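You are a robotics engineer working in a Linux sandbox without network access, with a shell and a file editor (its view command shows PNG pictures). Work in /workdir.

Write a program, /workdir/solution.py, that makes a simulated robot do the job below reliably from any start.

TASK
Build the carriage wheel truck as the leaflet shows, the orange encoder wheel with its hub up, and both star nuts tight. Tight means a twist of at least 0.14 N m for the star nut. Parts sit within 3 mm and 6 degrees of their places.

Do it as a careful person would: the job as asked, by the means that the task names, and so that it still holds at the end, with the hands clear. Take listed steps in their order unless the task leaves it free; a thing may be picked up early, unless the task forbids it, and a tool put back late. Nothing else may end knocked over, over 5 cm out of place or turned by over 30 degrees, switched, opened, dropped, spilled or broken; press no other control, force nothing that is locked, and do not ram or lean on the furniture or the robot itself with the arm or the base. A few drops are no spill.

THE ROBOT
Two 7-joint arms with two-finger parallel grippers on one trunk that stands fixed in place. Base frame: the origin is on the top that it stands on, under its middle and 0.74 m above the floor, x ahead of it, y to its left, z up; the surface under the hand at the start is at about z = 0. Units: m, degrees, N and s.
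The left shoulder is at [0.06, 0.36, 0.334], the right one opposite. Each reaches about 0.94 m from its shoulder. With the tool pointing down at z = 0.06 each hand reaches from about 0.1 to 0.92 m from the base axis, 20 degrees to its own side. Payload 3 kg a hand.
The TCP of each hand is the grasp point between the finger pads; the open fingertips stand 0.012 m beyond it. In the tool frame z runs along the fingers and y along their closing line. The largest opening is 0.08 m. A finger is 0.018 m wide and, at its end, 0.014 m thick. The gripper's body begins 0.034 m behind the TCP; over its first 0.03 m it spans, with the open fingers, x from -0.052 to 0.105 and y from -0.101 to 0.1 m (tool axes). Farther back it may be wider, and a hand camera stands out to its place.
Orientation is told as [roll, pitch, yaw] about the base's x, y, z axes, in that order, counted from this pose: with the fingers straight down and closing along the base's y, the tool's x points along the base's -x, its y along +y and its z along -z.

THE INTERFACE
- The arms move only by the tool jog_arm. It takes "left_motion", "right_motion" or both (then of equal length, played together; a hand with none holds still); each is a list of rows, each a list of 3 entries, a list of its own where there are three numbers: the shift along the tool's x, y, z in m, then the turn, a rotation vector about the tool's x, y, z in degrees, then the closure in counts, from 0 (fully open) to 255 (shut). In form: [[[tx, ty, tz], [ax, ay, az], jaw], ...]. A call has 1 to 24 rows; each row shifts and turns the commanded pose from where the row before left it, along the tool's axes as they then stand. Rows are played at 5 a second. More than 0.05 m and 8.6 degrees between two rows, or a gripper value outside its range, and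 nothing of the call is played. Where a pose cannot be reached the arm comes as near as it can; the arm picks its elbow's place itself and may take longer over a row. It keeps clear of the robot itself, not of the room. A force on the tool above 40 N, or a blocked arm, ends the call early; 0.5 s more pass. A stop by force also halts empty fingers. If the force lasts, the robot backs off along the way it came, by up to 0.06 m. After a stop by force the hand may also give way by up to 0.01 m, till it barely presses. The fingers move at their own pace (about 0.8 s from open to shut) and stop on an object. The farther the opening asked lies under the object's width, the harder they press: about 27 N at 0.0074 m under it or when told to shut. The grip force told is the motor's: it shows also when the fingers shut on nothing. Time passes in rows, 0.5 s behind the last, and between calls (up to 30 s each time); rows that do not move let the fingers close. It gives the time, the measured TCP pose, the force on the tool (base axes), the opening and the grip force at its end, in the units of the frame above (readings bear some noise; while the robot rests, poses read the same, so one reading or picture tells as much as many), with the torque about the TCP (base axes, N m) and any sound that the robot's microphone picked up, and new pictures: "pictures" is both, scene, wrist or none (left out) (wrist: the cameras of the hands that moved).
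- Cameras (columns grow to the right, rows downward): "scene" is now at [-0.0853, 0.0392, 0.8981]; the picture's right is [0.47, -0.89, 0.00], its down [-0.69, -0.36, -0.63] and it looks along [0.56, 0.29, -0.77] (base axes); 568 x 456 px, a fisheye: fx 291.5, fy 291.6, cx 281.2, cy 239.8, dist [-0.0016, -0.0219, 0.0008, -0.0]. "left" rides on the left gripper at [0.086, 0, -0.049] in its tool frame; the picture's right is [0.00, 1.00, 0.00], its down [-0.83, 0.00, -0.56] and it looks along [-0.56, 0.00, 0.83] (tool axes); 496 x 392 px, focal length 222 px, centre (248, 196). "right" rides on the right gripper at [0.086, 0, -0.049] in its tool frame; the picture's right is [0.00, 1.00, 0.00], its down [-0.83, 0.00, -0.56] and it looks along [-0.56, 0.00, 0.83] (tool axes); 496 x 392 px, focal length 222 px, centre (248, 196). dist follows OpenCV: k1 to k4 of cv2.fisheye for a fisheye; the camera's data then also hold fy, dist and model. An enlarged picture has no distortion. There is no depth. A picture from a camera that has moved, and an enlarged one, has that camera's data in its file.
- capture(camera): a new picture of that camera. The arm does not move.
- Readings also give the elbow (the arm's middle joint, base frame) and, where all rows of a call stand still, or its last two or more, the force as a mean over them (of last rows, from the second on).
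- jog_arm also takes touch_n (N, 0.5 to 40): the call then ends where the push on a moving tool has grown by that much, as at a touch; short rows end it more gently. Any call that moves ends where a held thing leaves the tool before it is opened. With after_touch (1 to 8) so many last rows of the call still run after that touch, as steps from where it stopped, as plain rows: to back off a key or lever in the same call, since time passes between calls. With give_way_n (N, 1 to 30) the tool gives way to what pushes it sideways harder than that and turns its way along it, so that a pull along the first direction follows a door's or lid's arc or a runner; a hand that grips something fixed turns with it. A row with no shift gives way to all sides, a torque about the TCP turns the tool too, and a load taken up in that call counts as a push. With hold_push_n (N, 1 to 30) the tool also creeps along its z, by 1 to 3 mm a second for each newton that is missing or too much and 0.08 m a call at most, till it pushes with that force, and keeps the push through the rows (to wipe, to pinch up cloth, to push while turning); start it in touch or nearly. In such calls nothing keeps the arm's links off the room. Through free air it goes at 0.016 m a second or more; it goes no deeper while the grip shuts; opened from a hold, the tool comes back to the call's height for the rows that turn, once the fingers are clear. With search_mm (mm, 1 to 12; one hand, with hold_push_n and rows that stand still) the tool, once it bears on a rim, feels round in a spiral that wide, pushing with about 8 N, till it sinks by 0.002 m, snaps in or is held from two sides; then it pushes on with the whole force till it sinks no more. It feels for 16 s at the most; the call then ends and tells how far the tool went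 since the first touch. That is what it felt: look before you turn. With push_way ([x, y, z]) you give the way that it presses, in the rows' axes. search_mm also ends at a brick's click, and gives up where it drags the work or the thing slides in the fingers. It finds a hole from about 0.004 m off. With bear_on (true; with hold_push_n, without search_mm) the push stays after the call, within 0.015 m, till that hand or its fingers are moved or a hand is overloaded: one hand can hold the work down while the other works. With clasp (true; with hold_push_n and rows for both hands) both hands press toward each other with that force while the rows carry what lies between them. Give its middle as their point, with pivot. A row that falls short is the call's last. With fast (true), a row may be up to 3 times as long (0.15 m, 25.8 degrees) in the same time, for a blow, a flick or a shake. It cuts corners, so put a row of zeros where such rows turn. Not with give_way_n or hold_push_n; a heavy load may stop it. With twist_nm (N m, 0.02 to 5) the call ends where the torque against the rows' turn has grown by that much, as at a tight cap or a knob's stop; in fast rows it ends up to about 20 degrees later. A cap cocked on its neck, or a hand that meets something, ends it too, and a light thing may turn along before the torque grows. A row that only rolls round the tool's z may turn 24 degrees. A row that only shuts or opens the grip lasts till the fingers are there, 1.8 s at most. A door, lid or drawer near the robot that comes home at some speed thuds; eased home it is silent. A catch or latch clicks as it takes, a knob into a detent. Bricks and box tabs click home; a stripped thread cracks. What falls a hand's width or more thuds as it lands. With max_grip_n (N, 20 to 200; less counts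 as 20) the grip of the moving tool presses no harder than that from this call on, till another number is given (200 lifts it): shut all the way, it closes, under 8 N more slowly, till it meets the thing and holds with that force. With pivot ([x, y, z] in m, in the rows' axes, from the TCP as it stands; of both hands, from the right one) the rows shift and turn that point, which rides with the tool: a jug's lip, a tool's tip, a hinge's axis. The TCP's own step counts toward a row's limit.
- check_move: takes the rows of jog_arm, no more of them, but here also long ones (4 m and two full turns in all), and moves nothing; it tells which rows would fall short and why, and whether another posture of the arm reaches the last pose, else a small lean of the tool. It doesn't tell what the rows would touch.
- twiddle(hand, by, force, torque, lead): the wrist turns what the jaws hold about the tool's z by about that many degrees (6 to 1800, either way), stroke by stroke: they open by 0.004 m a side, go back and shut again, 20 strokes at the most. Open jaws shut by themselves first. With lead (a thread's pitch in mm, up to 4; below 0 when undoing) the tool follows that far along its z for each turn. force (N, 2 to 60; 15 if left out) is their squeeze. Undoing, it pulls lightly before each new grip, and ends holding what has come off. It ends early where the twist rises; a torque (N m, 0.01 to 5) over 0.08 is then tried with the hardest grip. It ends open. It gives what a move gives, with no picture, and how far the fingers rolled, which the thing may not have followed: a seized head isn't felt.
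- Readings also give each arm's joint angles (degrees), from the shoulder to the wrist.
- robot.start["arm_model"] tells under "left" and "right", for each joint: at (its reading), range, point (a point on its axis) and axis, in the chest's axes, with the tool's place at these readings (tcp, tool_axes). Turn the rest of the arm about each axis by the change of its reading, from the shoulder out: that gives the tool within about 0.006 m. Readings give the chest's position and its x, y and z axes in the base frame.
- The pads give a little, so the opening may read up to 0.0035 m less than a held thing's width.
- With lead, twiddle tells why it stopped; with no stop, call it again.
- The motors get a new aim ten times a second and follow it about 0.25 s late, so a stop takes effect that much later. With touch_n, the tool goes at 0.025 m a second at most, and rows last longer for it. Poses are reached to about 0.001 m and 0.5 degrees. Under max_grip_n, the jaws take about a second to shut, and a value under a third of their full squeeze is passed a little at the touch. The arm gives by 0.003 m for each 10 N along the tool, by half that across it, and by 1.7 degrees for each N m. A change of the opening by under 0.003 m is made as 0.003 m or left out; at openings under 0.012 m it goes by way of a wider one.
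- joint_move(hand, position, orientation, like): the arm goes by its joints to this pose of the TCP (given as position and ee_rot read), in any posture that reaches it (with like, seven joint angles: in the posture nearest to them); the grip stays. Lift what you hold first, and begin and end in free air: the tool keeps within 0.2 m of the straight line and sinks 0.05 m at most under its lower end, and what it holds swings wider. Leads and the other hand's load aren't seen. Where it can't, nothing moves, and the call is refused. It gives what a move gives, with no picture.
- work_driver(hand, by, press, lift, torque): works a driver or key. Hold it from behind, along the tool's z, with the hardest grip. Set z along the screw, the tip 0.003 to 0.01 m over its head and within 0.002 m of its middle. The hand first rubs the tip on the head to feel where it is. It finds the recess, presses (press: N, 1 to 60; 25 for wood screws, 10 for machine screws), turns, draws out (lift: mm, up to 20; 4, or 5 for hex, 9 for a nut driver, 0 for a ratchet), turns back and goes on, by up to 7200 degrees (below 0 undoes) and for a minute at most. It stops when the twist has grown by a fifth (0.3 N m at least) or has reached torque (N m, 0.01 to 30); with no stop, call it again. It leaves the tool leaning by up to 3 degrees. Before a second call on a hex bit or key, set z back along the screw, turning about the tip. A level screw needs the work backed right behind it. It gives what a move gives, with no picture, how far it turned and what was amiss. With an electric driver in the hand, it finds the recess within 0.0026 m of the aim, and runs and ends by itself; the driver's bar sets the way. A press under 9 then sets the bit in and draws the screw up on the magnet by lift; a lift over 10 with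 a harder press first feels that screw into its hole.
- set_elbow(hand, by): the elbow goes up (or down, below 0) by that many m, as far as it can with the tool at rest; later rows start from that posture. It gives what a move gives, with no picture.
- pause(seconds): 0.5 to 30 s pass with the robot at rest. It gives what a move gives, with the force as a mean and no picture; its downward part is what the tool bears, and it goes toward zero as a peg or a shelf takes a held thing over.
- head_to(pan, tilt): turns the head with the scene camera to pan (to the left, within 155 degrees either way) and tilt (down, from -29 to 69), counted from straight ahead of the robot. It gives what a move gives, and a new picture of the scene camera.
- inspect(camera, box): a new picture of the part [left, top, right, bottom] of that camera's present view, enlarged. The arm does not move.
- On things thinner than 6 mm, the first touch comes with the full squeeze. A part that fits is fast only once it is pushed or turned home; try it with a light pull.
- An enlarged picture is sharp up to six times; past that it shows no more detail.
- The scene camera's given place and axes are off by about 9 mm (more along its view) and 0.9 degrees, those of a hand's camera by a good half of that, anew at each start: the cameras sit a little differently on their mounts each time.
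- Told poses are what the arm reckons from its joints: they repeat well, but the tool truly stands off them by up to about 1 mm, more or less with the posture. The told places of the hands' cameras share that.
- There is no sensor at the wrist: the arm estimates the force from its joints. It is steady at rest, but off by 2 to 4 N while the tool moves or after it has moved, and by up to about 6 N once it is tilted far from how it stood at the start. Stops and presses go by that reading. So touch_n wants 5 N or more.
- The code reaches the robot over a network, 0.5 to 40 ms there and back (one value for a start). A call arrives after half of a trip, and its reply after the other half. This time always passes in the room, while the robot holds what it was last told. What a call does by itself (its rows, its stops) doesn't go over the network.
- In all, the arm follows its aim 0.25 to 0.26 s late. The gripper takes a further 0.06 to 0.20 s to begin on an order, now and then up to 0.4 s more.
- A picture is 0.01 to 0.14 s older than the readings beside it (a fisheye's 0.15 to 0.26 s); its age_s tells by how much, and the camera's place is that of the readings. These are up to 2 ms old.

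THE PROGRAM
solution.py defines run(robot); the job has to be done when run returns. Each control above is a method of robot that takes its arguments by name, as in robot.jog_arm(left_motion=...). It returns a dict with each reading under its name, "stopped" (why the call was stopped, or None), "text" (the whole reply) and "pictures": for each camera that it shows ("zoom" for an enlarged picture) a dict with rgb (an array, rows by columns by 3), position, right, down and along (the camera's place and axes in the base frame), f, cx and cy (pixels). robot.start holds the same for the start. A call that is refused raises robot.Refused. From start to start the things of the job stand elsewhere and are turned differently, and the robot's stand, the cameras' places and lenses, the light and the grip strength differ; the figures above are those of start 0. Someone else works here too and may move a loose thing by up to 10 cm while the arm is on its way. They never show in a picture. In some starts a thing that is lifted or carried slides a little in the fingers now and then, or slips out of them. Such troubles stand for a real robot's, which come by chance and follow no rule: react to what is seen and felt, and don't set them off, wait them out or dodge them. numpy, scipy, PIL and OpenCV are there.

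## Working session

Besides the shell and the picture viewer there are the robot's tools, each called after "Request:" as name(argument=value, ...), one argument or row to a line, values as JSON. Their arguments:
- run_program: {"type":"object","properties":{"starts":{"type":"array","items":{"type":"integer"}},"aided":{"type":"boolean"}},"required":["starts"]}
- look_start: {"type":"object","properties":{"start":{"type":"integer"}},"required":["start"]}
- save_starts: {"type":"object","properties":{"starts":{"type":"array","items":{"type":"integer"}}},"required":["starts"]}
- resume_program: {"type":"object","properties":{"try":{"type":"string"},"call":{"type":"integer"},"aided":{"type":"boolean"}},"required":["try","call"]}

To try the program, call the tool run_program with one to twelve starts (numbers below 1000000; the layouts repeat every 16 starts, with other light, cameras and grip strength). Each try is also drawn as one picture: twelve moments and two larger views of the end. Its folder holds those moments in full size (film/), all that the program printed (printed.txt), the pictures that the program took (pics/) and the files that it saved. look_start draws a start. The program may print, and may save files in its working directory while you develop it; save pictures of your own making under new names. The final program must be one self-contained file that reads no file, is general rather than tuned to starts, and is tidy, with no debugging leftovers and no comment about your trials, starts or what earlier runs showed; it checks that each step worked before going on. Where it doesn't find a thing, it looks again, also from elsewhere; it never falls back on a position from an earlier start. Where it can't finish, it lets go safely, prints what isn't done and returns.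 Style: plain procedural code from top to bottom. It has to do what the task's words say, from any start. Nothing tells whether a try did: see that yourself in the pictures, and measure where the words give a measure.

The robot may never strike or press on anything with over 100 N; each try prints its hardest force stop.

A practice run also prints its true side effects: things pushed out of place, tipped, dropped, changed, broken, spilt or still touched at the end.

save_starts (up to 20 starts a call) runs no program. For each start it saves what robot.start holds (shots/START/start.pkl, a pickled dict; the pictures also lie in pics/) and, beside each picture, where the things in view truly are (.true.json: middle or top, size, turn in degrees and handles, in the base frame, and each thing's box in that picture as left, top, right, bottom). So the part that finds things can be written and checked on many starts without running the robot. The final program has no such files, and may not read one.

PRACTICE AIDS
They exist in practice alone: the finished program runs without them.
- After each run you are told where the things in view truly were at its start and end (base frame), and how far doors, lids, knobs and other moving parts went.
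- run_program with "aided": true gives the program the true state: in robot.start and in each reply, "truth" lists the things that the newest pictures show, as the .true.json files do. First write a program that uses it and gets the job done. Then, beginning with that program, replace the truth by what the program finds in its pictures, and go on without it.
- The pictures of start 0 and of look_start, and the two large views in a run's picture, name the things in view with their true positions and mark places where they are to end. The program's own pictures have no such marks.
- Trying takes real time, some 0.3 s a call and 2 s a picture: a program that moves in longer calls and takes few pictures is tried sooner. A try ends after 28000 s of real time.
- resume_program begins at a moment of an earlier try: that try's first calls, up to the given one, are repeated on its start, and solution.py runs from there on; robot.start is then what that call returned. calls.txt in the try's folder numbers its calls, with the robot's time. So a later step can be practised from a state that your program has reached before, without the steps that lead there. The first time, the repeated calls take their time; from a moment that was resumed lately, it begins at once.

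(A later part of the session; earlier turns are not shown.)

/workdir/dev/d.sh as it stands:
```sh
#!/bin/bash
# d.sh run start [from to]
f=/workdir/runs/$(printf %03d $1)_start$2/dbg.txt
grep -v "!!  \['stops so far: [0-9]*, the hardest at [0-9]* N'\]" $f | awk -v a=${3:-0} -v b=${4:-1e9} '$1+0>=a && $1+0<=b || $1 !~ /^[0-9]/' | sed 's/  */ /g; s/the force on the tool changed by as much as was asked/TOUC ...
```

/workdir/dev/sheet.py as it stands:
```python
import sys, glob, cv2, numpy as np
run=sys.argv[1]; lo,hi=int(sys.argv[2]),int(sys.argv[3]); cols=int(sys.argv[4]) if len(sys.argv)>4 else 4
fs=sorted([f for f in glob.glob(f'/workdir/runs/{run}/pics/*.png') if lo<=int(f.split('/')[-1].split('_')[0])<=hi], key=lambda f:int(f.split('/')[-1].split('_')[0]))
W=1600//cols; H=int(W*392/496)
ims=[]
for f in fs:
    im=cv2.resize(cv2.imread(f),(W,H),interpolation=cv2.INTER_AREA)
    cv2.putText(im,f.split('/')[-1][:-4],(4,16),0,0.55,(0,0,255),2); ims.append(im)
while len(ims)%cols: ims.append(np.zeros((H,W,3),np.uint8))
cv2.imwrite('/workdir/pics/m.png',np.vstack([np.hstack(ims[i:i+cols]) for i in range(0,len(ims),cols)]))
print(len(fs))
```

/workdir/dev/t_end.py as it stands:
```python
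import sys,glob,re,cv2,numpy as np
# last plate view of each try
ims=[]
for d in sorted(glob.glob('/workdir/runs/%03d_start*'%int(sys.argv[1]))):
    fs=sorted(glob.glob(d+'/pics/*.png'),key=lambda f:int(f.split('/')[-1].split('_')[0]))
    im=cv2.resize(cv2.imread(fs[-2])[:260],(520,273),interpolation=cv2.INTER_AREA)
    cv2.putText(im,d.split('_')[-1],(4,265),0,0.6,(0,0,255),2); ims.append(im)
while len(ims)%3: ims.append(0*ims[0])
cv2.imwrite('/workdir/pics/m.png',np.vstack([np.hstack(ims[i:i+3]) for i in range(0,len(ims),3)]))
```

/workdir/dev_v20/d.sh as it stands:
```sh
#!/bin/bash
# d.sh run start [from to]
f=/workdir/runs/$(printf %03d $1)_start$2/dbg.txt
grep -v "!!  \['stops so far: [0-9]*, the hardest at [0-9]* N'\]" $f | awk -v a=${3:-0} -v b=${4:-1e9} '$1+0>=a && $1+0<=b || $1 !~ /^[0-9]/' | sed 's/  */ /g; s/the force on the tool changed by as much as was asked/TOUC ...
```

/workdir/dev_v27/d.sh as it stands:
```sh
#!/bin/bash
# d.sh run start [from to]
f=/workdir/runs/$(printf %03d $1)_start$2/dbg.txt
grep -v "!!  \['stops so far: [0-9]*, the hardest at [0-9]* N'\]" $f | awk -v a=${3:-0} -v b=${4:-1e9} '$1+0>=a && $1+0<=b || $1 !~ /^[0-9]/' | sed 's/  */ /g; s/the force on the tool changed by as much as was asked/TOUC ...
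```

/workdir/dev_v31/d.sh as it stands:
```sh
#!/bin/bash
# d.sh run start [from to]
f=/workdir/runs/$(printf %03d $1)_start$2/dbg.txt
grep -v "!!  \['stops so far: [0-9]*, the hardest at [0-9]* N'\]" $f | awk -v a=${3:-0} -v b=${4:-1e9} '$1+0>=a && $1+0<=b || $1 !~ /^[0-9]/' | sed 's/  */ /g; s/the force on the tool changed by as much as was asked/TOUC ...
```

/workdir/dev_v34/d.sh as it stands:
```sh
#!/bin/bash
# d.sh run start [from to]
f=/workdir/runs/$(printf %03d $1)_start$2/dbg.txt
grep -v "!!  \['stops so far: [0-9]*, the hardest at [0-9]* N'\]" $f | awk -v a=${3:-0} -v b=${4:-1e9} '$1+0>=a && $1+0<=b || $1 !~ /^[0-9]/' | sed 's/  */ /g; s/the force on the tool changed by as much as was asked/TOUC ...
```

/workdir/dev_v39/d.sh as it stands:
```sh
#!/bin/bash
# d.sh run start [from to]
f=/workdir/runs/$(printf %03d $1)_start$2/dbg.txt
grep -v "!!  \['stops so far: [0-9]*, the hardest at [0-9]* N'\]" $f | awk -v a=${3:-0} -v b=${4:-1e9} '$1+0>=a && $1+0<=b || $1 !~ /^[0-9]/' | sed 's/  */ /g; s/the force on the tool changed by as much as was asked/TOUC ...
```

View /workdir/pics/m.png

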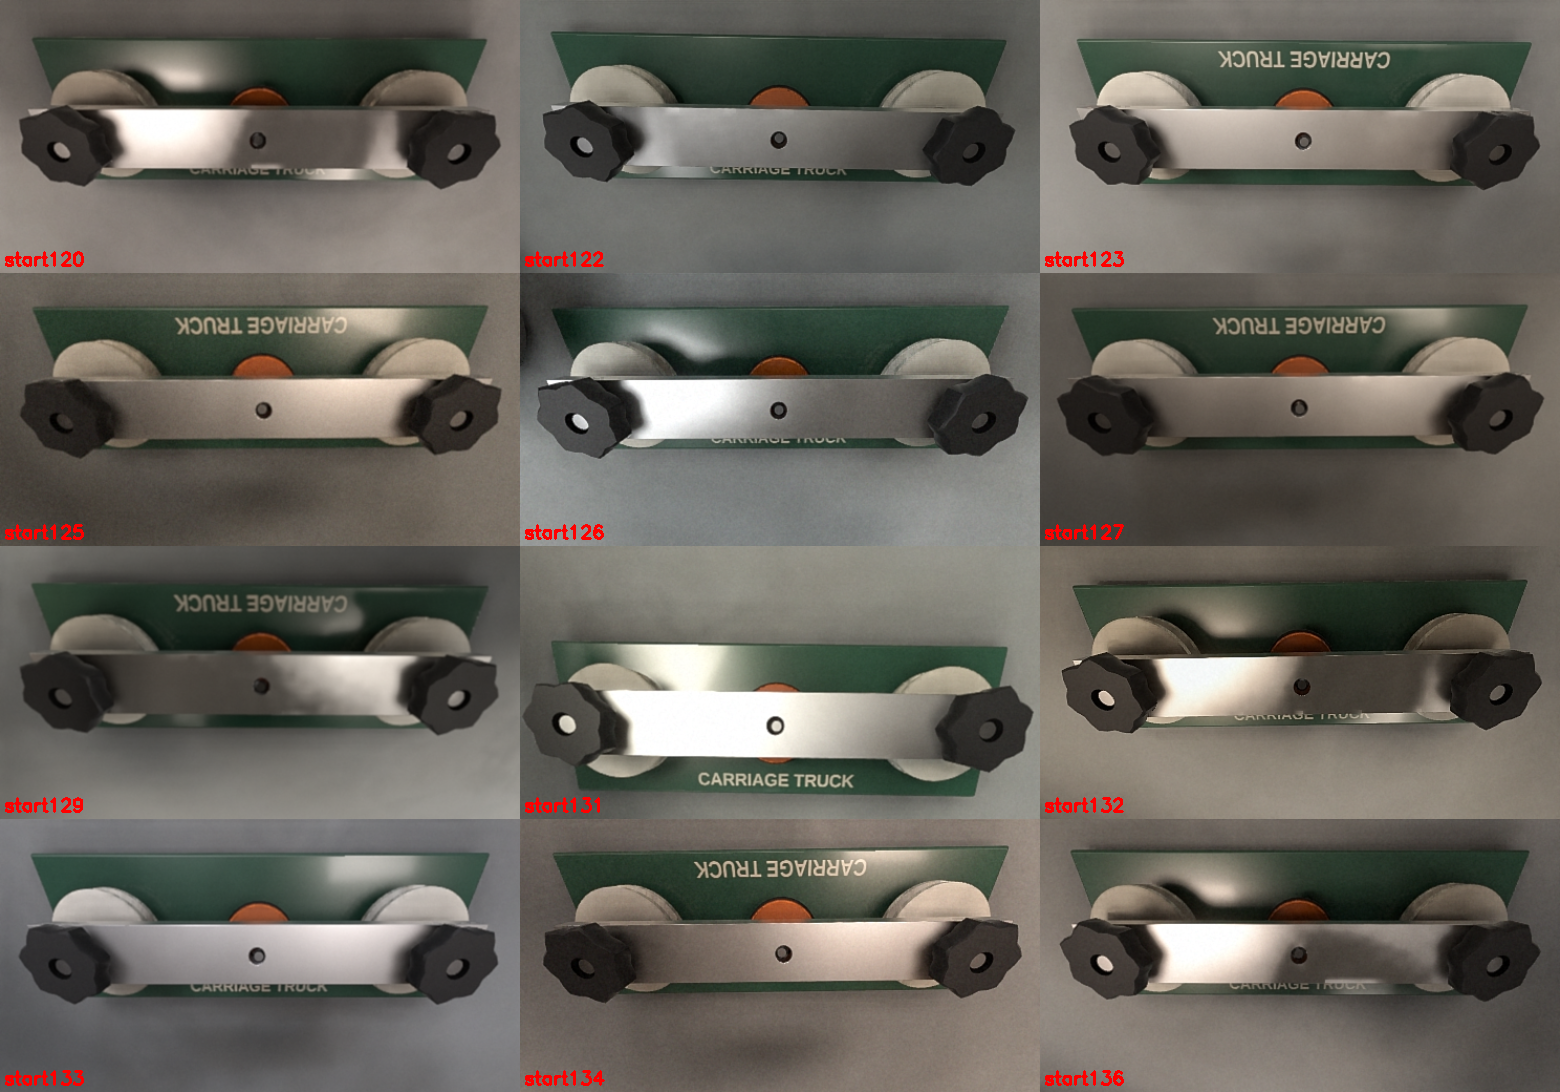

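```bash
cd /workdir/dev; echo ---131; W=190 ./d.sh 52 131 92 150; echo ---132; W=230 ./d.sh 52 132 372 392;  W=230 ./d.sh 52 132 535 600; echo ---136; W=190 ./d.sh 52 136 715 815
```

```text
---131
 96.4 #88 goto right [221.1 174.4 135.0 y40.2 l0.0] of 58 checks 8 elbows [[3, 33, 66], [14, -20, 60]]
 97.4 #90 plate right [174.6 137.28 0.35] 130.11 v17 sh 0.94 0.94
 99.5 #92 goto right [422.0 9.2 14.0 y45.6 l0.0] of 75 checks 9 elbows [[3, 33, 66], [19, -26, 62]]
 100.6 #94 stock 18 nut(331,121)3.0 spa(497,-17)3.4 spa(423,5)3.3
 100.6 #95 part True spacer [424.15 6.39 -0.37] 0.8 v19 sh 0.99
 103.8 #99 part True spacer [423.98 6. 0.26] 0.8 v20 sh 1.00
 103.8 #99 aim [ 0.42 0. -0.96]
 108.2 #103 held True [-0.15 -0.03 13.09] lean -0.1 skew -0.00 w 0.0165 v21 sh 1.00
 109.9 #106 put_on right ('spacer', 1)
 109.9 #106 thread_on right ('spacer', 1)
 109.9 #143 goto right None of 21 checks 47 elbows [[3, 33, 66], [19, -26, 62]]
 109.9 #143 >>> Trouble: the stud is out of reach with this grip.
 109.9 #143 recover
 113.1 #145 put_down right
 114.8 #147 goto right [329.9 -30.2 13.1 y80.7 l-0.1] of 21 checks 49 elbows [[3, 33, 66], [13, -28, 64]]
 117.9 #149 !! ['row 7 (right hand): TOUCH'] [('[330.7 -30.5 13.3 y80.8 l0.0]', 0.0162, [-0.5, 1.7, 0.5])]
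 117.9 #149 let_go right
 120.0 #152 fill ('spacer', 1)
 120.0 #152 pick ('spacer', 1)
 120.0 #152 look_about
 135.7 #159 goto left [119.4 96.2 135.0 y-139.9 l15.0] of 41 checks 52 elbows [[-7, 38, 63], [-1, -36, 65]]
 136.7 #161 plate left [174.97 136.38 0.47] 130.26 v22 sh 0.85 0.85
 139.8 #163 goto left [324.0 310.2 16.9 y-55.7 l30.0] of 67 checks 53 elbows [[4, 17, 60], [-1, -36, 65]]
 140.9 #165 stock 23 spa(327,312)2.4
 140.9 #166 part True spacer [326.83 312.23 -0.16] -2.9 v24 sh 0.77
 144.0 #170 part True spacer [326.69 311.88 0.09] -2.9 v25 sh 0.95
 144.0 #170 aim [-0.16 0.27 -0.8 ]
 148.6 #174 held True [-7.95 0.01 14.76] lean 29.2 skew 0.02 w 0.0172 v26 sh 0.73
---132
 373.1 #385 goto left [348.1 105.9 135.0 y-2.0 l0.0] of 52 checks 45 elbows [[-7, 15, 55], [3, -32, 66]]
 374.2 #387 plate left [293.69 107.13 0.13] 88.13 v74 sh 0.76 0.76
 382.1 #409 !! ['left hand out of reach, approached as far as the arm can: row 3 (row 3: joint 4, 6 at its end (1 is at the shoulder); short by 0.002 m and 4.0 degrees)'] [('[357.7 118.6 123.3 y-193.3 l39.8]', 0.0289, [-1.7, -0.8,
 382.1 #409 >>> Trouble: the arm fell short.
 382.1 #409 recover
 383.1 #411 fill ('encoder', 0)
 383.1 #411 pick ('encoder', 0)
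 383.1 #411 look_about
 538.6 #559 goto left [144.4 -42.7 17.0 y-63.2 l0.0] of 39 checks 89 elbows [[5, 26, 64], [5, -31, 66]]
 539.7 #561 stock 99 nut(136,-39)2.9 nut(29,-71)1.3
 539.7 #562 part True nut [138.64 -42.09 -0.29] 21.2 v100 sh 0.86
 542.8 #564 !! ["left hand out of reach, approached as far as the arm can: row 1 (row 1: the arm would meet the robot's body; short by 0.025 m and 0.0 degrees)"] [('[139.0 -41.9 77.5 y-63.1 l0.0]', 0.0437, [-1.7, -1.2, -0.5])]
 542.8 #564 >>> Trouble: the arm fell short.
 542.8 #564 recover
 544.8 #568 fill ('nut', -1)
 544.8 #568 pick ('nut', -1)
 544.8 #568 look_about
 561.4 #575 goto right [242.2 107.0 135.0 y178.1 l0.0] of 60 checks 93 elbows [[-11, 56, 53], [21, -27, 61]]
 562.5 #577 plate right [294.43 107.15 0.84] 88.05 v101 sh 0.53 0.53
 564.5 #579 goto right [138.6 -42.1 16.7 y136.1 l-0.0] of 26 checks 94 elbows [[-11, 56, 53], [-3, -31, 64]]
 565.5 #581 stock 102 nut(142,-48)2.1
 565.5 #582 part True nut [138.57 -42.24 -0.14] 21.1 v103 sh 0.90
 569.8 #586 part True nut [138.72 -42.32 0.12] 21.0 v104 sh 0.92
 569.8 #586 aim [-0.22 -0.18 -0.12]
 571.7 #587 !! ["right hand out of reach, approached as far as the arm can: row 4 (row 4: the arm would meet the robot's body; short by 0.003 m and 0.0 degrees)"] [('[138.3 -42.3 39.9 y136.0 l-0.1]', 0.0437, [-1.4, 0.0, 0.0])]
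 571.7 #587 >>> Trouble: the fingers did not get round the nut.
 571.7 #587 recover
 574.3 #591 fill ('nut', -1)
 574.3 #591 pick ('nut', -1)
 574.3 #591 look_about
 578.5 #594 goto right [242.9 107.2 135.0 y178.0 l0.0] of 60 checks 97 elbows [[-11, 56, 53], [3, -20, 62]]
 579.5 #596 plate right [294.55 107.32 0.76] 88.00 v105 sh 0.50 0.50
 585.1 #610 goto right [138.7 -42.3 19.0 y31.1 l15.0] of 26 checks 110 elbows [[-11, 56, 53], [-8, -25, 61]]
 586.1 #612 stock 106 nut(140,-45)2.2
 586.1 #613 part True nut [138.45 -42.13 0.04] 20.9 v107 sh 0.84
 589.6 #617 part True nut [138.47 -42.29 -0.09] 21.0 v108 sh 0.81
 593.3 #621 aim [ 0.17 -0.08 0.16]
 598.4 #625 held True [-4.61 -0.12 17.7 ] lean 15.1 skew -10.45 w 0.0304 v109 sh 0.84
---136
 720.5 #700 aim [ 0.31 -0. 0.41]
 720.5 #701 part True nut [299.74 21.41 63.73] 5.6 v120 sh 0.80
 735.2 #709 aim [ 0.31 -0.2 0.15]
 735.2 #710 part True nut [299.82 21.5 63.25] 32.3 v121 sh 0.78
 748.0 #716 aim [0.31 0.6 0.3 ]
 748.0 #717 part True nut [299.78 21.57 62.65] 32.5 v122 sh 0.77
 750.6 #721 goto right [246.5 103.7 135.0 y179.8 l0.0] of 60 checks 89 elbows [[-12, 57, 52], [6, -21, 62]]
 751.6 #723 plate right [300.39 101.48 1.05] 89.83 v123 sh 0.45 0.45
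 751.6 #724 seat nut 0.40 v124 sh 0.69
 751.6 #724 fill ('nut', 1)
 751.6 #724 pick ('nut', 1)
 751.6 #724 look_about
 769.7 #731 goto left [358.1 100.2 135.0 y-0.2 l0.0] of 54 checks 91 elbows [[13, 34, 65], [-11, -56, 53]]
 770.7 #733 plate left [299.21 100.53 0.57] 90.06 v125 sh 0.68 0.68
 770.7 #736 goto left None of 1 checks 94 elbows [[13, 34, 65], [-11, -56, 53]]
 770.7 #736 >>> Trouble: no nut was found in reach.
 770.7 #736 recover
 772.0 #738 fill ('nut', 1)
 772.0 #738 pick ('nut', 1)
 772.0 #738 survey
 778.5 #748 stock 125 nut(229,-70)2.5
 778.5 #748 look_about
 793.9 #752 goto left [241.4 101.6 135.0 y-179.9 l0.0] of 54 checks 97 elbows [[23, 50, 58], [-11, -56, 53]]
 794.9 #754 plate left [299.82 100.66 0.45] 90.09 v126 sh 0.51 0.51
 798.2 #756 goto left [229.0 -70.0 17.0 y-83.5 l0.0] of 54 checks 98 elbows [[35, 36, 49], [-11, -56, 53]]
 799.2 #758 stock 127 nut(229,-70)2.5
 799.2 #759 part True nut [228.44 -74.65 -0.03] 26.1 v128 sh 0.92
 802.6 #763 part True nut [228.77 -74.67 0.09] 26.3 v129 sh 0.87
 806.3 #767 aim [ 0.03 -0.33 0.61]
 810.8 #771 held True [-1.01 0.01 16.36] lean -0.4 skew 109.27 w 0.0306 v130 sh 0.88
 812.7 #774 put_on left ('nut', 1)
 812.7 #774 thread_on left ('nut', 1)
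```

```bash
cd /workdir; cp dev/prod.py solution.py; python3 -m pyflakes solution.py; awk 'length>120' solution.py | wc -l; grep -n "open(\|pickle\|dbg\|truth" solution.py; tail -4 solution.py
```

```text
0
    if not persist(robot, withdraw):
        persist(robot, release)
    missing = [seat["kind"] for seat in WORLD["seats"] if not seat["done"]]
    print("Not done: " + ", ".join(missing) + "." if missing else "The truck is built and both star nuts are tight.")
python3.13: No module named pyflakes
```

Request:
run_program(
  starts=[137,138,139,140,141,142,143,145,146,147,148,149],
)

```text
start 137: the program ran to its end; ended at 1357 s after 1125 calls; force stops 0; side effects: none; picture: runs/053_start137/film.png
truly, at the start (base frame, m): truck plate middle [0.293, -0.056, 0.038], turned -87.0 degrees; grooved wheel middle [0.4, -0.189, 0.009], turned 63.0 degrees; grooved wheel middle [0.279, -0.496, 0.009], turned 156.0 degrees; encoder wheel middle [0.322, -0.231, 0.013], turned -11.0 degrees; keeper bar middle [0.423, -0.035, 0.005], turned -81.0 degrees; star nut middle [0.331, 0.298, 0.008], turned 11.0 degrees; star nut middle [0.298, -0.325, 0.008], turned 99.0 degrees; leaflet middle [0.614, -0.065, 0.133], turned -75.0 degrees
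truly, at the end (base frame, m): truck plate middle [0.292, -0.057, 0.038], turned -88.0 degrees; grooved wheel middle [0.295, -0.136, 0.033], turned 110.0 degrees; grooved wheel middle [0.289, 0.023, 0.033], turned -114.0 degrees; keeper bar middle [0.292, -0.056, 0.057], turned -88.0 degrees; star nut middle [0.295, -0.137, 0.071], turned -7.0 degrees; star nut middle [0.289, 0.023, 0.071], turned 53.0 degrees; eyelet bar middle [0.42, 0.85, 0.014], turned -96.0 degrees
Trouble: the spacer has slipped out of the fingers.
Trouble: the wheel has slipped out of the fingers.
Trouble: the wheel is no longer there.
Trouble: the spacer has slipped out of the fingers.
The truck is built and both star nuts are tight.

start 138: the program ran to its end; ended at 1017 s after 909 calls; force stops 0; side effects: none; picture: runs/053_start138/film.png
truly, at the start (base frame, m): truck plate middle [0.341, 0.097, 0.038], turned -7.0 degrees; grooved wheel middle [0.416, 0.275, 0.009], turned -35.0 degrees; grooved wheel middle [0.224, -0.278, 0.009], turned -158.0 degrees; encoder wheel middle [0.106, 0.077, 0.013], turned -75.0 degrees; keeper bar middle [0.423, -0.078, 0.005], turned 75.0 degrees; star nut middle [0.346, 0.347, 0.008], turned -166.0 degrees; star nut middle [0.532, -0.122, 0.008], turned -126.0 degrees; leaflet middle [0.66, 0.209, 0.133], turned -92.0 degrees
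truly, at the end (base frame, m): truck plate middle [0.339, 0.098, 0.038], turned -8.0 degrees; grooved wheel middle [0.418, 0.087, 0.033], turned -58.0 degrees; grooved wheel middle [0.26, 0.109, 0.033], turned -134.0 degrees; keeper bar middle [0.34, 0.097, 0.057], turned -8.0 degrees; star nut middle [0.26, 0.109, 0.071], turned 98.0 degrees; star nut middle [0.418, 0.087, 0.071], turned 167.0 degrees
The truck is built and both star nuts are tight.

start 139: the program ran to its end; ended at 1149 s after 1005 calls; force stops 0; side effects: none; picture: runs/053_start139/film.png
truly, at the start (base frame, m): truck plate middle [0.258, 0.038, 0.038], turned -94.0 degrees; brass spacer middle [0.366, -0.039, 0.005], turned 44.0 degrees; grooved wheel middle [0.113, 0.213, 0.009], turned 134.0 degrees; brass spacer middle [0.493, 0.041, 0.005], turned -111.0 degrees; brass spacer middle [0.553, -0.241, 0.005], turned 118.0 degrees; grooved wheel middle [0.35, -0.243, 0.009], turned 60.0 degrees; encoder wheel middle [0.156, -0.09, 0.013], turned 41.0 degrees; keeper bar middle [0.434, 0.096, 0.005], turned 100.0 degrees; star nut middle [0.211, 0.208, 0.008], turned 91.0 degrees; star nut middle [0.439, -0.055, 0.008], turned 11.0 degrees; leaflet middle [0.648, 0.014, 0.133], turned -94.0 degrees
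truly, at the end (base frame, m): truck plate middle [0.257, 0.038, 0.038], turned -94.0 degrees; grooved wheel middle [0.263, 0.117, 0.033], turned -64.0 degrees; grooved wheel middle [0.252, -0.043, 0.033], turned 98.0 degrees; encoder wheel middle [0.257, 0.038, 0.039], turned 46.0 degrees; keeper bar middle [0.257, 0.037, 0.057], turned 86.0 degrees; star nut middle [0.263, 0.117, 0.071], turned 97.0 degrees; star nut middle [0.251, -0.042, 0.071], turned -51.0 degrees
Trouble: no spacer was found in reach.
Trouble: no spacer was found in reach.
Trouble: no spacer was found in reach.
The truck is built and both star nuts are tight.

start 140: the program ran to its end; ended at 996 s after 863 calls; force stops 1, the hardest at 44 N; side effects: none; picture: runs/053_start140/film.png
truly, at the start (base frame, m): truck plate middle [0.339, 0.179, 0.038], turned -90.0 degrees; grooved wheel middle [0.321, -0.02, 0.009], turned -20.0 degrees; grooved wheel middle [0.373, -0.174, 0.009], turned 130.0 degrees; encoder wheel middle [0.265, -0.296, 0.013], turned 74.0 degrees; keeper bar middle [0.464, 0.173, 0.005], turned -94.0 degrees; star nut middle [0.382, 0.381, 0.008], turned -13.0 degrees; star nut middle [0.194, -0.137, 0.008], turned 176.0 degrees; leaflet middle [0.645, 0.145, 0.133], turned -92.0 degrees
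truly, at the end (base frame, m): truck plate middle [0.338, 0.179, 0.038], turned -90.0 degrees; grooved wheel middle [0.338, 0.099, 0.033], turned -24.0 degrees; grooved wheel middle [0.338, 0.258, 0.033], turned 171.0 degrees; keeper bar middle [0.337, 0.179, 0.057], turned -90.0 degrees; star nut middle [0.338, 0.099, 0.071], turned -46.0 degrees; star nut middle [0.338, 0.259, 0.071], turned -174.0 degrees
The truck is built and both star nuts are tight.

start 141: the program ran to its end; ended at 1045 s after 917 calls; force stops 0; side effects: none; picture: runs/053_start141/film.png
truly, at the start (base frame, m): truck plate middle [0.27, -0.023, 0.038], turned -88.0 degrees; grooved wheel middle [0.387, 0.122, 0.009], turned -180.0 degrees; brass spacer middle [0.428, -0.195, 0.005], turned -180.0 degrees; brass spacer middle [0.335, -0.259, 0.005], turned 73.0 degrees; grooved wheel middle [0.154, 0.019, 0.009], turned -131.0 degrees; encoder wheel middle [0.398, -0.259, 0.013], turned -172.0 degrees; keeper bar middle [0.412, -0.064, 0.005], turned -77.0 degrees; star nut middle [0.307, 0.352, 0.008], turned 7.0 degrees; star nut middle [0.357, -0.42, 0.008], turned 146.0 degrees; leaflet middle [0.64, -0.038, 0.133], turned -90.0 degrees
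truly, at the end (base frame, m): truck plate middle [0.269, -0.023, 0.038], turned -88.0 degrees; grooved wheel middle [0.272, -0.103, 0.033], turned 152.0 degrees; brass spacer middle [0.272, -0.104, 0.047], turned 140.0 degrees; grooved wheel middle [0.267, 0.057, 0.033], turned -83.0 degrees; encoder wheel middle [0.269, -0.024, 0.039], turned -130.0 degrees; keeper bar middle [0.27, -0.023, 0.057], turned -88.0 degrees; star nut middle [0.267, 0.057, 0.071], turned -9.0 degrees; star nut middle [0.272, -0.103, 0.071], turned -138.0 degrees
Trouble: the spacer has slipped out of the fingers.
The truck is built and both star nuts are tight.

start 142: the program ran to its end; ended at 1042 s after 896 calls; force stops 1, the hardest at 44 N; side effects: none; picture: runs/053_start142/film.png
truly, at the start (base frame, m): truck plate middle [0.201, 0.013, 0.038], turned 18.0 degrees; grooved wheel middle [0.362, 0.205, 0.009], turned -164.0 degrees; brass spacer middle [0.438, 0.007, 0.005], turned -97.0 degrees; grooved wheel middle [0.124, -0.146, 0.009], turned 127.0 degrees; encoder wheel middle [0.22, -0.125, 0.013], turned 105.0 degrees; keeper bar middle [0.315, -0.219, 0.005], turned -114.0 degrees; star nut middle [0.3, 0.382, 0.008], turned 114.0 degrees; star nut middle [0.462, -0.194, 0.008], turned 175.0 degrees; leaflet middle [0.639, 0.105, 0.133], turned -96.0 degrees
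truly, at the end (base frame, m): truck plate middle [0.201, 0.014, 0.038], turned 18.0 degrees; grooved wheel middle [0.125, -0.011, 0.033], turned 70.0 degrees; grooved wheel middle [0.276, 0.04, 0.033], turned 167.0 degrees; encoder wheel middle [0.202, 0.014, 0.039], turned 127.0 degrees; keeper bar middle [0.201, 0.015, 0.057], turned -162.0 degrees; star nut middle [0.277, 0.04, 0.071], turned -23.0 degrees; star nut middle [0.125, -0.011, 0.071], turned 104.0 degrees
Trouble: the encoder is no longer there.
The truck is built and both star nuts are tight.

start 143: the program ran to its end; ended at 1011 s after 864 calls; force stops 0; side effects: none; picture: runs/053_start143/film.png
truly, at the start (base frame, m): truck plate middle [0.295, 0.163, 0.038], turned -86.0 degrees; grooved wheel middle [0.128, 0.076, 0.009], turned 109.0 degrees; grooved wheel middle [0.421, -0.241, 0.009], turned -76.0 degrees; encoder wheel middle [0.283, -0.084, 0.013], turned 116.0 degrees; keeper bar middle [0.403, 0.089, 0.005], turned -104.0 degrees; star nut middle [0.395, 0.345, 0.008], turned -48.0 degrees; star nut middle [0.124, -0.094, 0.008], turned 54.0 degrees; leaflet middle [0.609, 0.081, 0.133], turned -94.0 degrees
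truly, at the end (base frame, m): truck plate middle [0.295, 0.163, 0.038], turned -87.0 degrees; grooved wheel middle [0.29, 0.243, 0.033], turned 54.0 degrees; grooved wheel middle [0.299, 0.084, 0.033], turned -66.0 degrees; encoder wheel middle [0.294, 0.164, 0.039], turned 130.0 degrees; keeper bar middle [0.294, 0.163, 0.057], turned -87.0 degrees; star nut middle [0.299, 0.084, 0.071], turned -110.0 degrees; star nut middle [0.29, 0.243, 0.071], turned 114.0 degrees
The truck is built and both star nuts are tight.

start 145: the program ran to its end; ended at 1028 s after 887 calls; force stops 0; side effects: none; picture: runs/053_start145/film.png
truly, at the start (base frame, m): truck plate middle [0.259, -0.104, 0.038], turned 47.0 degrees; brass spacer middle [0.405, -0.157, 0.005], turned -43.0 degrees; grooved wheel middle [0.168, 0.067, 0.009], turned -2.0 degrees; brass spacer middle [0.456, -0.137, 0.005], turned 37.0 degrees; brass spacer middle [0.415, -0.23, 0.005], turned 14.0 degrees; grooved wheel middle [0.352, -0.293, 0.009], turned 151.0 degrees; encoder wheel middle [0.301, -0.412, 0.013], turned -66.0 degrees; keeper bar middle [0.441, 0.01, 0.005], turned -101.0 degrees; star nut middle [0.352, 0.18, 0.008], turned 168.0 degrees; star nut middle [0.25, -0.334, 0.008], turned -177.0 degrees; leaflet middle [0.647, -0.066, 0.133], turned -89.0 degrees
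truly, at the end (base frame, m): truck plate middle [0.259, -0.103, 0.038], turned 48.0 degrees; grooved wheel middle [0.205, -0.162, 0.033], turned -6.0 degrees; grooved wheel middle [0.313, -0.044, 0.033], turned 160.0 degrees; keeper bar middle [0.259, -0.103, 0.057], turned -132.0 degrees; star nut middle [0.205, -0.163, 0.071], turned 64.0 degrees; star nut middle [0.313, -0.044, 0.071], turned -175.0 degrees; eyelet bar middle [0.42, 0.85, 0.014], turned -96.0 degrees
The truck is built and both star nuts are tight.

start 146: the program ran to its end; ended at 1000 s after 922 calls; force stops 0; side effects: none; picture: runs/053_start146/film.png
truly, at the start (base frame, m): truck plate middle [0.281, 0.006, 0.038], turned -91.0 degrees; grooved wheel middle [0.188, 0.142, 0.009], turned 169.0 degrees; grooved wheel middle [0.115, 0.038, 0.009], turned 149.0 degrees; encoder wheel middle [0.491, -0.345, 0.013], turned -157.0 degrees; keeper bar middle [0.373, -0.078, 0.005], turned 97.0 degrees; star nut middle [0.148, 0.209, 0.008], turned -163.0 degrees; star nut middle [0.264, -0.334, 0.008], turned -170.0 degrees; leaflet middle [0.626, 0.059, 0.133], turned -87.0 degrees
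truly, at the end (base frame, m): truck plate middle [0.279, 0.006, 0.038], turned -91.0 degrees; grooved wheel middle [0.277, -0.074, 0.033], turned 150.0 degrees; grooved wheel middle [0.282, 0.086, 0.033], turned 119.0 degrees; encoder wheel middle [0.279, 0.006, 0.039], turned -100.0 degrees; keeper bar middle [0.279, 0.005, 0.057], turned 89.0 degrees; star nut middle [0.277, -0.074, 0.071], turned -67.0 degrees; star nut middle [0.281, 0.086, 0.071], turned 109.0 degrees
The truck is built and both star nuts are tight.

start 147: the program ran to its end; ended at 1152 s after 1094 calls; force stops 0; side effects: none; picture: runs/053_start147/film.png
truly, at the start (base frame, m): truck plate middle [0.175, 0.137, 0.038], turned -50.0 degrees; grooved wheel middle [0.464, 0.422, 0.009], turned -115.0 degrees; grooved wheel middle [0.369, -0.142, 0.009], turned 156.0 degrees; encoder wheel middle [0.147, -0.185, 0.013], turned -91.0 degrees; keeper bar middle [0.438, 0.257, 0.005], turned -69.0 degrees; star nut middle [0.328, 0.126, 0.008], turned -162.0 degrees; star nut middle [0.23, -0.092, 0.008], turned 50.0 degrees; leaflet middle [0.646, 0.099, 0.133], turned -93.0 degrees
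truly, at the end (base frame, m): truck plate middle [0.175, 0.137, 0.038], turned -50.0 degrees; grooved wheel middle [0.226, 0.076, 0.033], turned 177.0 degrees; grooved wheel middle [0.123, 0.198, 0.033], turned 162.0 degrees; encoder wheel middle [0.175, 0.136, 0.039], turned -49.0 degrees; keeper bar middle [0.175, 0.137, 0.057], turned -50.0 degrees; star nut middle [0.123, 0.198, 0.071], turned 56.0 degrees; star nut middle [0.226, 0.076, 0.071], turned 92.0 degrees
Trouble: the stud is out of reach with this grip.
Trouble: the stud is out of reach with this grip.
The truck is built and both star nuts are tight.

start 148: the program ran to its end; ended at 1216 s after 1134 calls; force stops 0; side effects: none; picture: runs/053_start148/film.png
truly, at the start (base frame, m): truck plate middle [0.294, 0.107, 0.038], turned -92.0 degrees; grooved wheel middle [0.428, 0.263, 0.009], turned -57.0 degrees; grooved wheel middle [0.233, -0.112, 0.009], turned -14.0 degrees; encoder wheel middle [0.021, -0.228, 0.013], turned -81.0 degrees; keeper bar middle [0.342, -0.217, 0.005], turned -99.0 degrees; star nut middle [0.086, 0.138, 0.008], turned -134.0 degrees; star nut middle [0.139, -0.042, 0.008], turned -69.0 degrees; leaflet middle [0.555, -0.04, 0.133], turned -94.0 degrees
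truly, at the end (base frame, m): truck plate middle [0.295, 0.107, 0.038], turned -92.0 degrees; brass spacer middle [0.292, 0.027, 0.047], turned 52.0 degrees; grooved wheel middle [0.292, 0.028, 0.033], turned -97.0 degrees; grooved wheel middle [0.297, 0.187, 0.033], turned 6.0 degrees; keeper bar middle [0.294, 0.107, 0.057], turned -92.0 degrees; star nut middle [0.298, 0.187, 0.071], turned 57.0 degrees; star nut middle [0.292, 0.027, 0.071], turned -12.0 degrees
Trouble: the arm fell short.
Trouble: the arm fell short.
Trouble: the fingers did not get round the nut.
The truck is built and both star nuts are tight.

start 149: the program ran to its end; ended at 1224 s after 1059 calls; force stops 0; side effects: none; picture: runs/053_start149/film.png
truly, at the start (base frame, m): truck plate middle [0.239, -0.049, 0.038], turned 91.0 degrees; grooved wheel middle [0.497, 0.137, 0.009], turned -36.0 degrees; grooved wheel middle [0.281, -0.25, 0.009], turned 2.0 degrees; encoder wheel middle [0.409, -0.309, 0.013], turned -125.0 degrees; keeper bar middle [0.404, -0.019, 0.005], turned -89.0 degrees; star nut middle [0.3, 0.252, 0.008], turned -88.0 degrees; star nut middle [0.44, -0.191, 0.008], turned -120.0 degrees; leaflet middle [0.615, -0.153, 0.133], turned -79.0 degrees
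truly, at the end (base frame, m): truck plate middle [0.239, -0.049, 0.038], turned 91.0 degrees; brass spacer middle [0.241, -0.129, 0.047], turned -51.0 degrees; brass spacer middle [0.238, 0.031, 0.047], turned -68.0 degrees; grooved wheel middle [0.24, -0.129, 0.033], turned -65.0 degrees; grooved wheel middle [0.239, 0.03, 0.033], turned 22.0 degrees; encoder wheel middle [0.239, -0.049, 0.039], turned -68.0 degrees; keeper bar middle [0.24, -0.049, 0.057], turned -89.0 degrees; star nut middle [0.239, 0.031, 0.071], turned -92.0 degrees; star nut middle [0.24, -0.129, 0.071], turned -31.0 degrees; eyelet bar middle [0.42, 0.85, 0.014], turned -96.0 degrees
Trouble: the spacer has slipped out of the fingers.
The truck is built and both star nuts are tight.
```

```bash
cd /workdir/dev; export OMP_NUM_THREADS=1; python3 t_end.py 53; cp ../pics/m.png ../pics/end53.png; head -5 ../runs/053_start140/calls.txt; grep -v "s jog_arm$\|s pause$\|s inspect$\|s check_move$\|s capture$" ../runs/053_start140/calls.txt ../runs/053_start142/calls.txt ../runs/053_start139/calls.txt; grep -l "force on the tool \(rose\|was\|exceed\)\|above 40\|over 40" ../runs/*/dbg.txt | tail; grep -h '!!' ../runs/0{35,36,37,46,52}_*/dbg.txt | sed 's/.*!! //; s/\[(.*//; s/[0-9.]\+/N/g' | sort | uniq -c | sort -rn | cut -c1-220 | head -30
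```

```text
1 1.2 s jog_arm
2 1.9 s jog_arm
3 5.0 s jog_arm
4 6.3 s jog_arm
5 8.2 s jog_arm
../runs/053_start140/calls.txt:7 12.9 s head_to
../runs/053_start142/calls.txt:7 12.6 s head_to
../runs/053_start139/calls.txt:7 11.7 s head_to
../runs/053_start139/calls.txt:387 337.8 s head_to
../runs/053_start139/calls.txt:411 369.9 s head_to
../runs/053_start139/calls.txt:443 417.9 s head_to
    122  ['stopped in row N (right hand): the force on the tool changed by as much as was asked'] 
     87  ['stopped in row N (left hand): the force on the tool changed by as much as was asked'] 
     10  ["left hand out of reach, approached as far as the arm can: row N (row N: the arm would meet the robot's body; short by N m and N degrees)"] 
      6  ["right hand out of reach, approached as far as the arm can: row N (row N: the arm would meet the robot's body; short by N m and N degrees)"] 
      5  ['stopped in row N (left hand): the held thing left the tool; the commanded pose is now the measured one'] 
      5  ['heard: thud', 'stopped in row N (left hand): the held thing left the tool; the commanded pose is now the measured one'] 
      3  ['left hand out of reach, approached as far as the arm can: row N (row N: the arm would meet the other arm; short by N m and N degrees)'] 
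      3  ['left hand out of reach, approached as far as the arm can: row N (row N: joint N at its end (N is at the shoulder); short by N m and N degrees)'] 
      2  ['stopped in row N (right hand): the held thing left the tool; the commanded pose is now the measured one'] 
      2  ['heard: thud', 'stopped in row N (right hand): the held thing left the tool; the commanded pose is now the measured one'] 
      1  ['right hand out of reach, approached as far as the arm can: row N (row N: joint N, N at its end (N is at the shoulder); short by N m and N degrees)'] 
      1  ['left hand out of reach, approached as far as the arm can: row N (row N: joint N, N at its end (N is at the shoulder); short by N m and N degrees)'] 
      1  ["stopped in row N (left hand): the arm was blocked (arm near the robot's body); the commanded pose is now the measured one"] 
```

View /workdir/pics/end53.png

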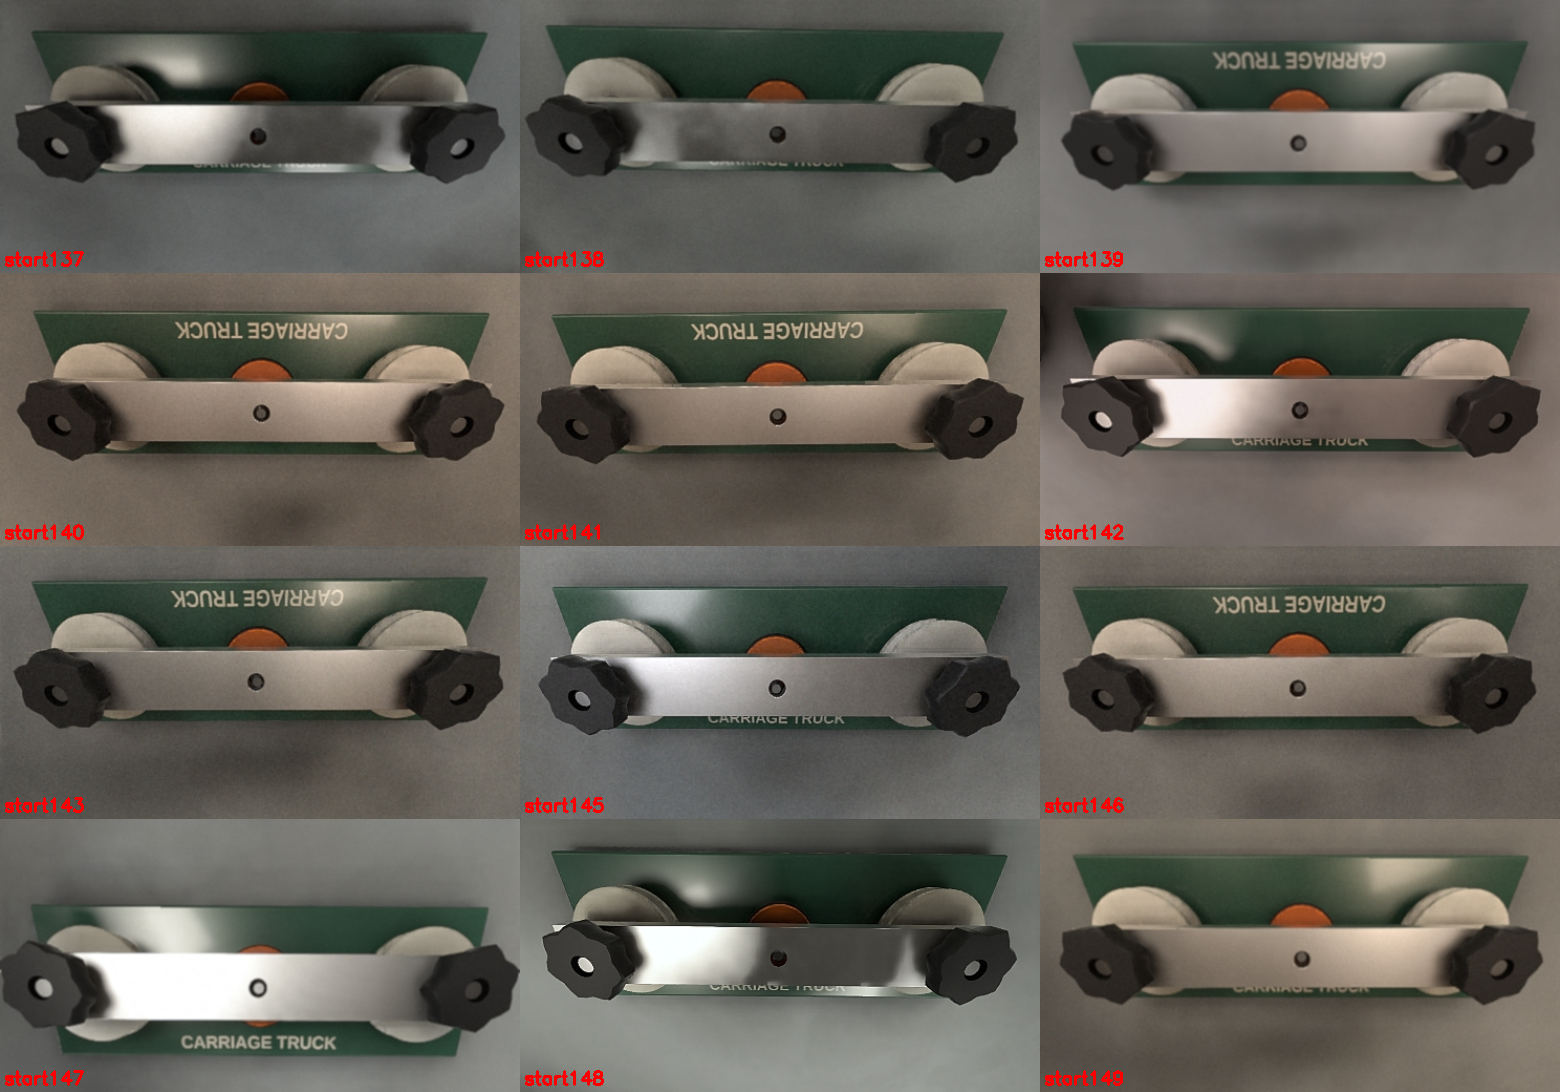

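View /workdir/runs/053_start139/film.png

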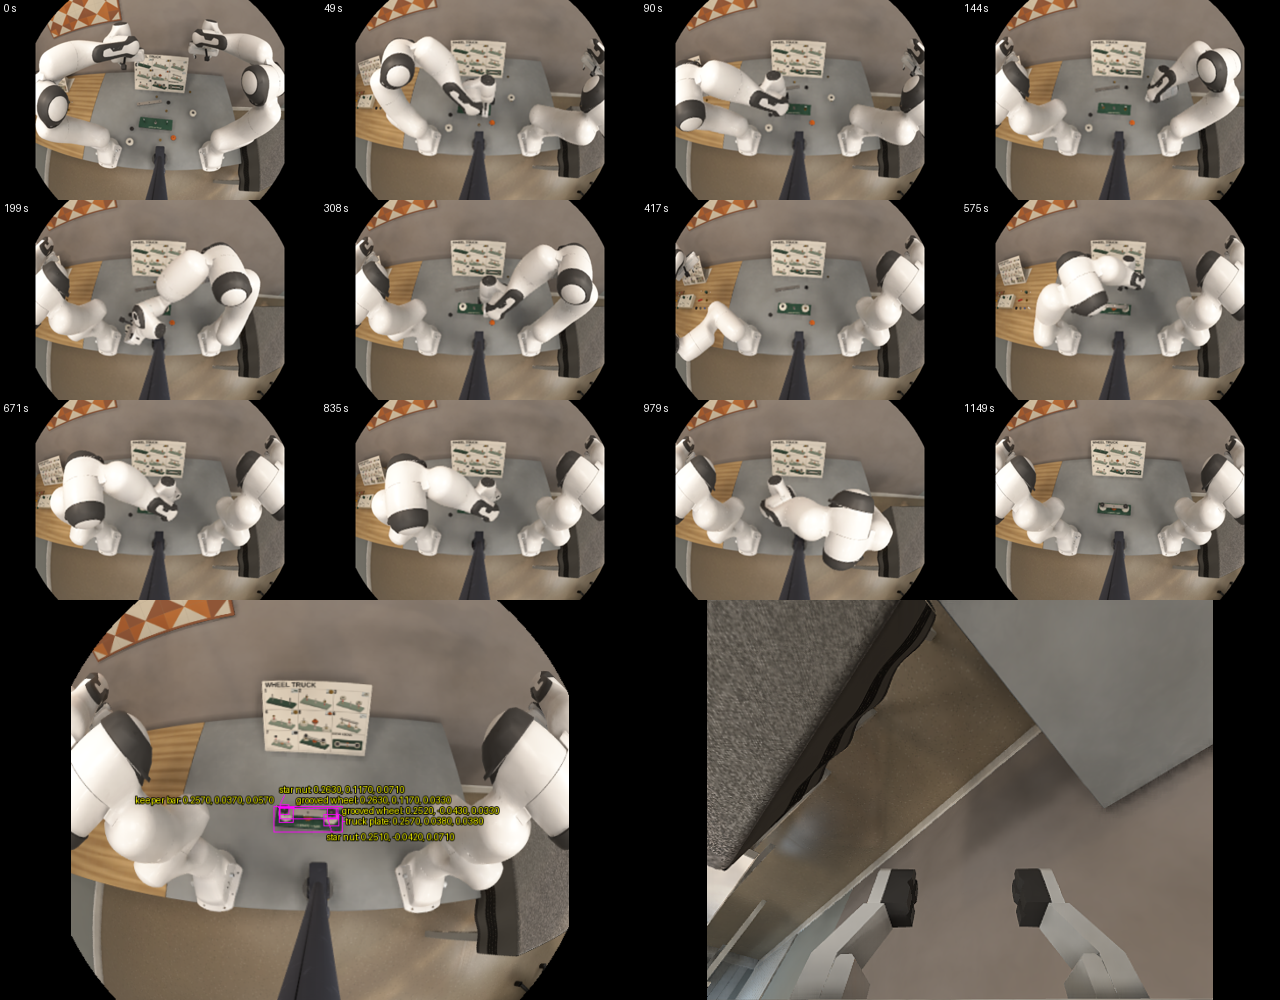

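```bash
cd /workdir/dev; export OMP_NUM_THREADS=1; ls ../runs/053_start139/pics/*.png | sed 's/.*\///; s/.png//' | sort -n | awk -F_ '$1>380 && $1<540' | tr '\n' ' '; python3 sheet.py 053_start139 455 520 5; grep -n "leaflet\|goto.* \[49[0-9]" ../runs/052_start123/dbg.txt ../runs/*_start{11,27,43,59,75,91,107}/dbg.txt 2>/dev/null | cut -c1-170
```

```text
399_zoom 408_zoom 409_zoom 415_right 416_zoom 423_scene 424_zoom 425_zoom 426_zoom 427_zoom 428_zoom 429_zoom 435_zoom 440_right 441_zoom 448_scene 449_zoom 450_zoom 451_zoom 452_zoom 453_zoom 454_zoom 460_zoom 464_left 465_zoom 475_zoom 482_scene 483_zoom 484_zoom 485_zoom 486_zoom 487_zoom 488_zoom 494_zoom 498_left 499_zoom 504_left 505_zoom 510_zoom 516_zoom 523_zoom 526_zoom 527_left 18
../runs/036_start75/dbg.txt:119: 257.7 #293     goto left [490.0 40.9 14.0 y-6.6 l0.0] of 11 checks 73 elbows [[4, 7, 48], [-6, -42, 63]]
```

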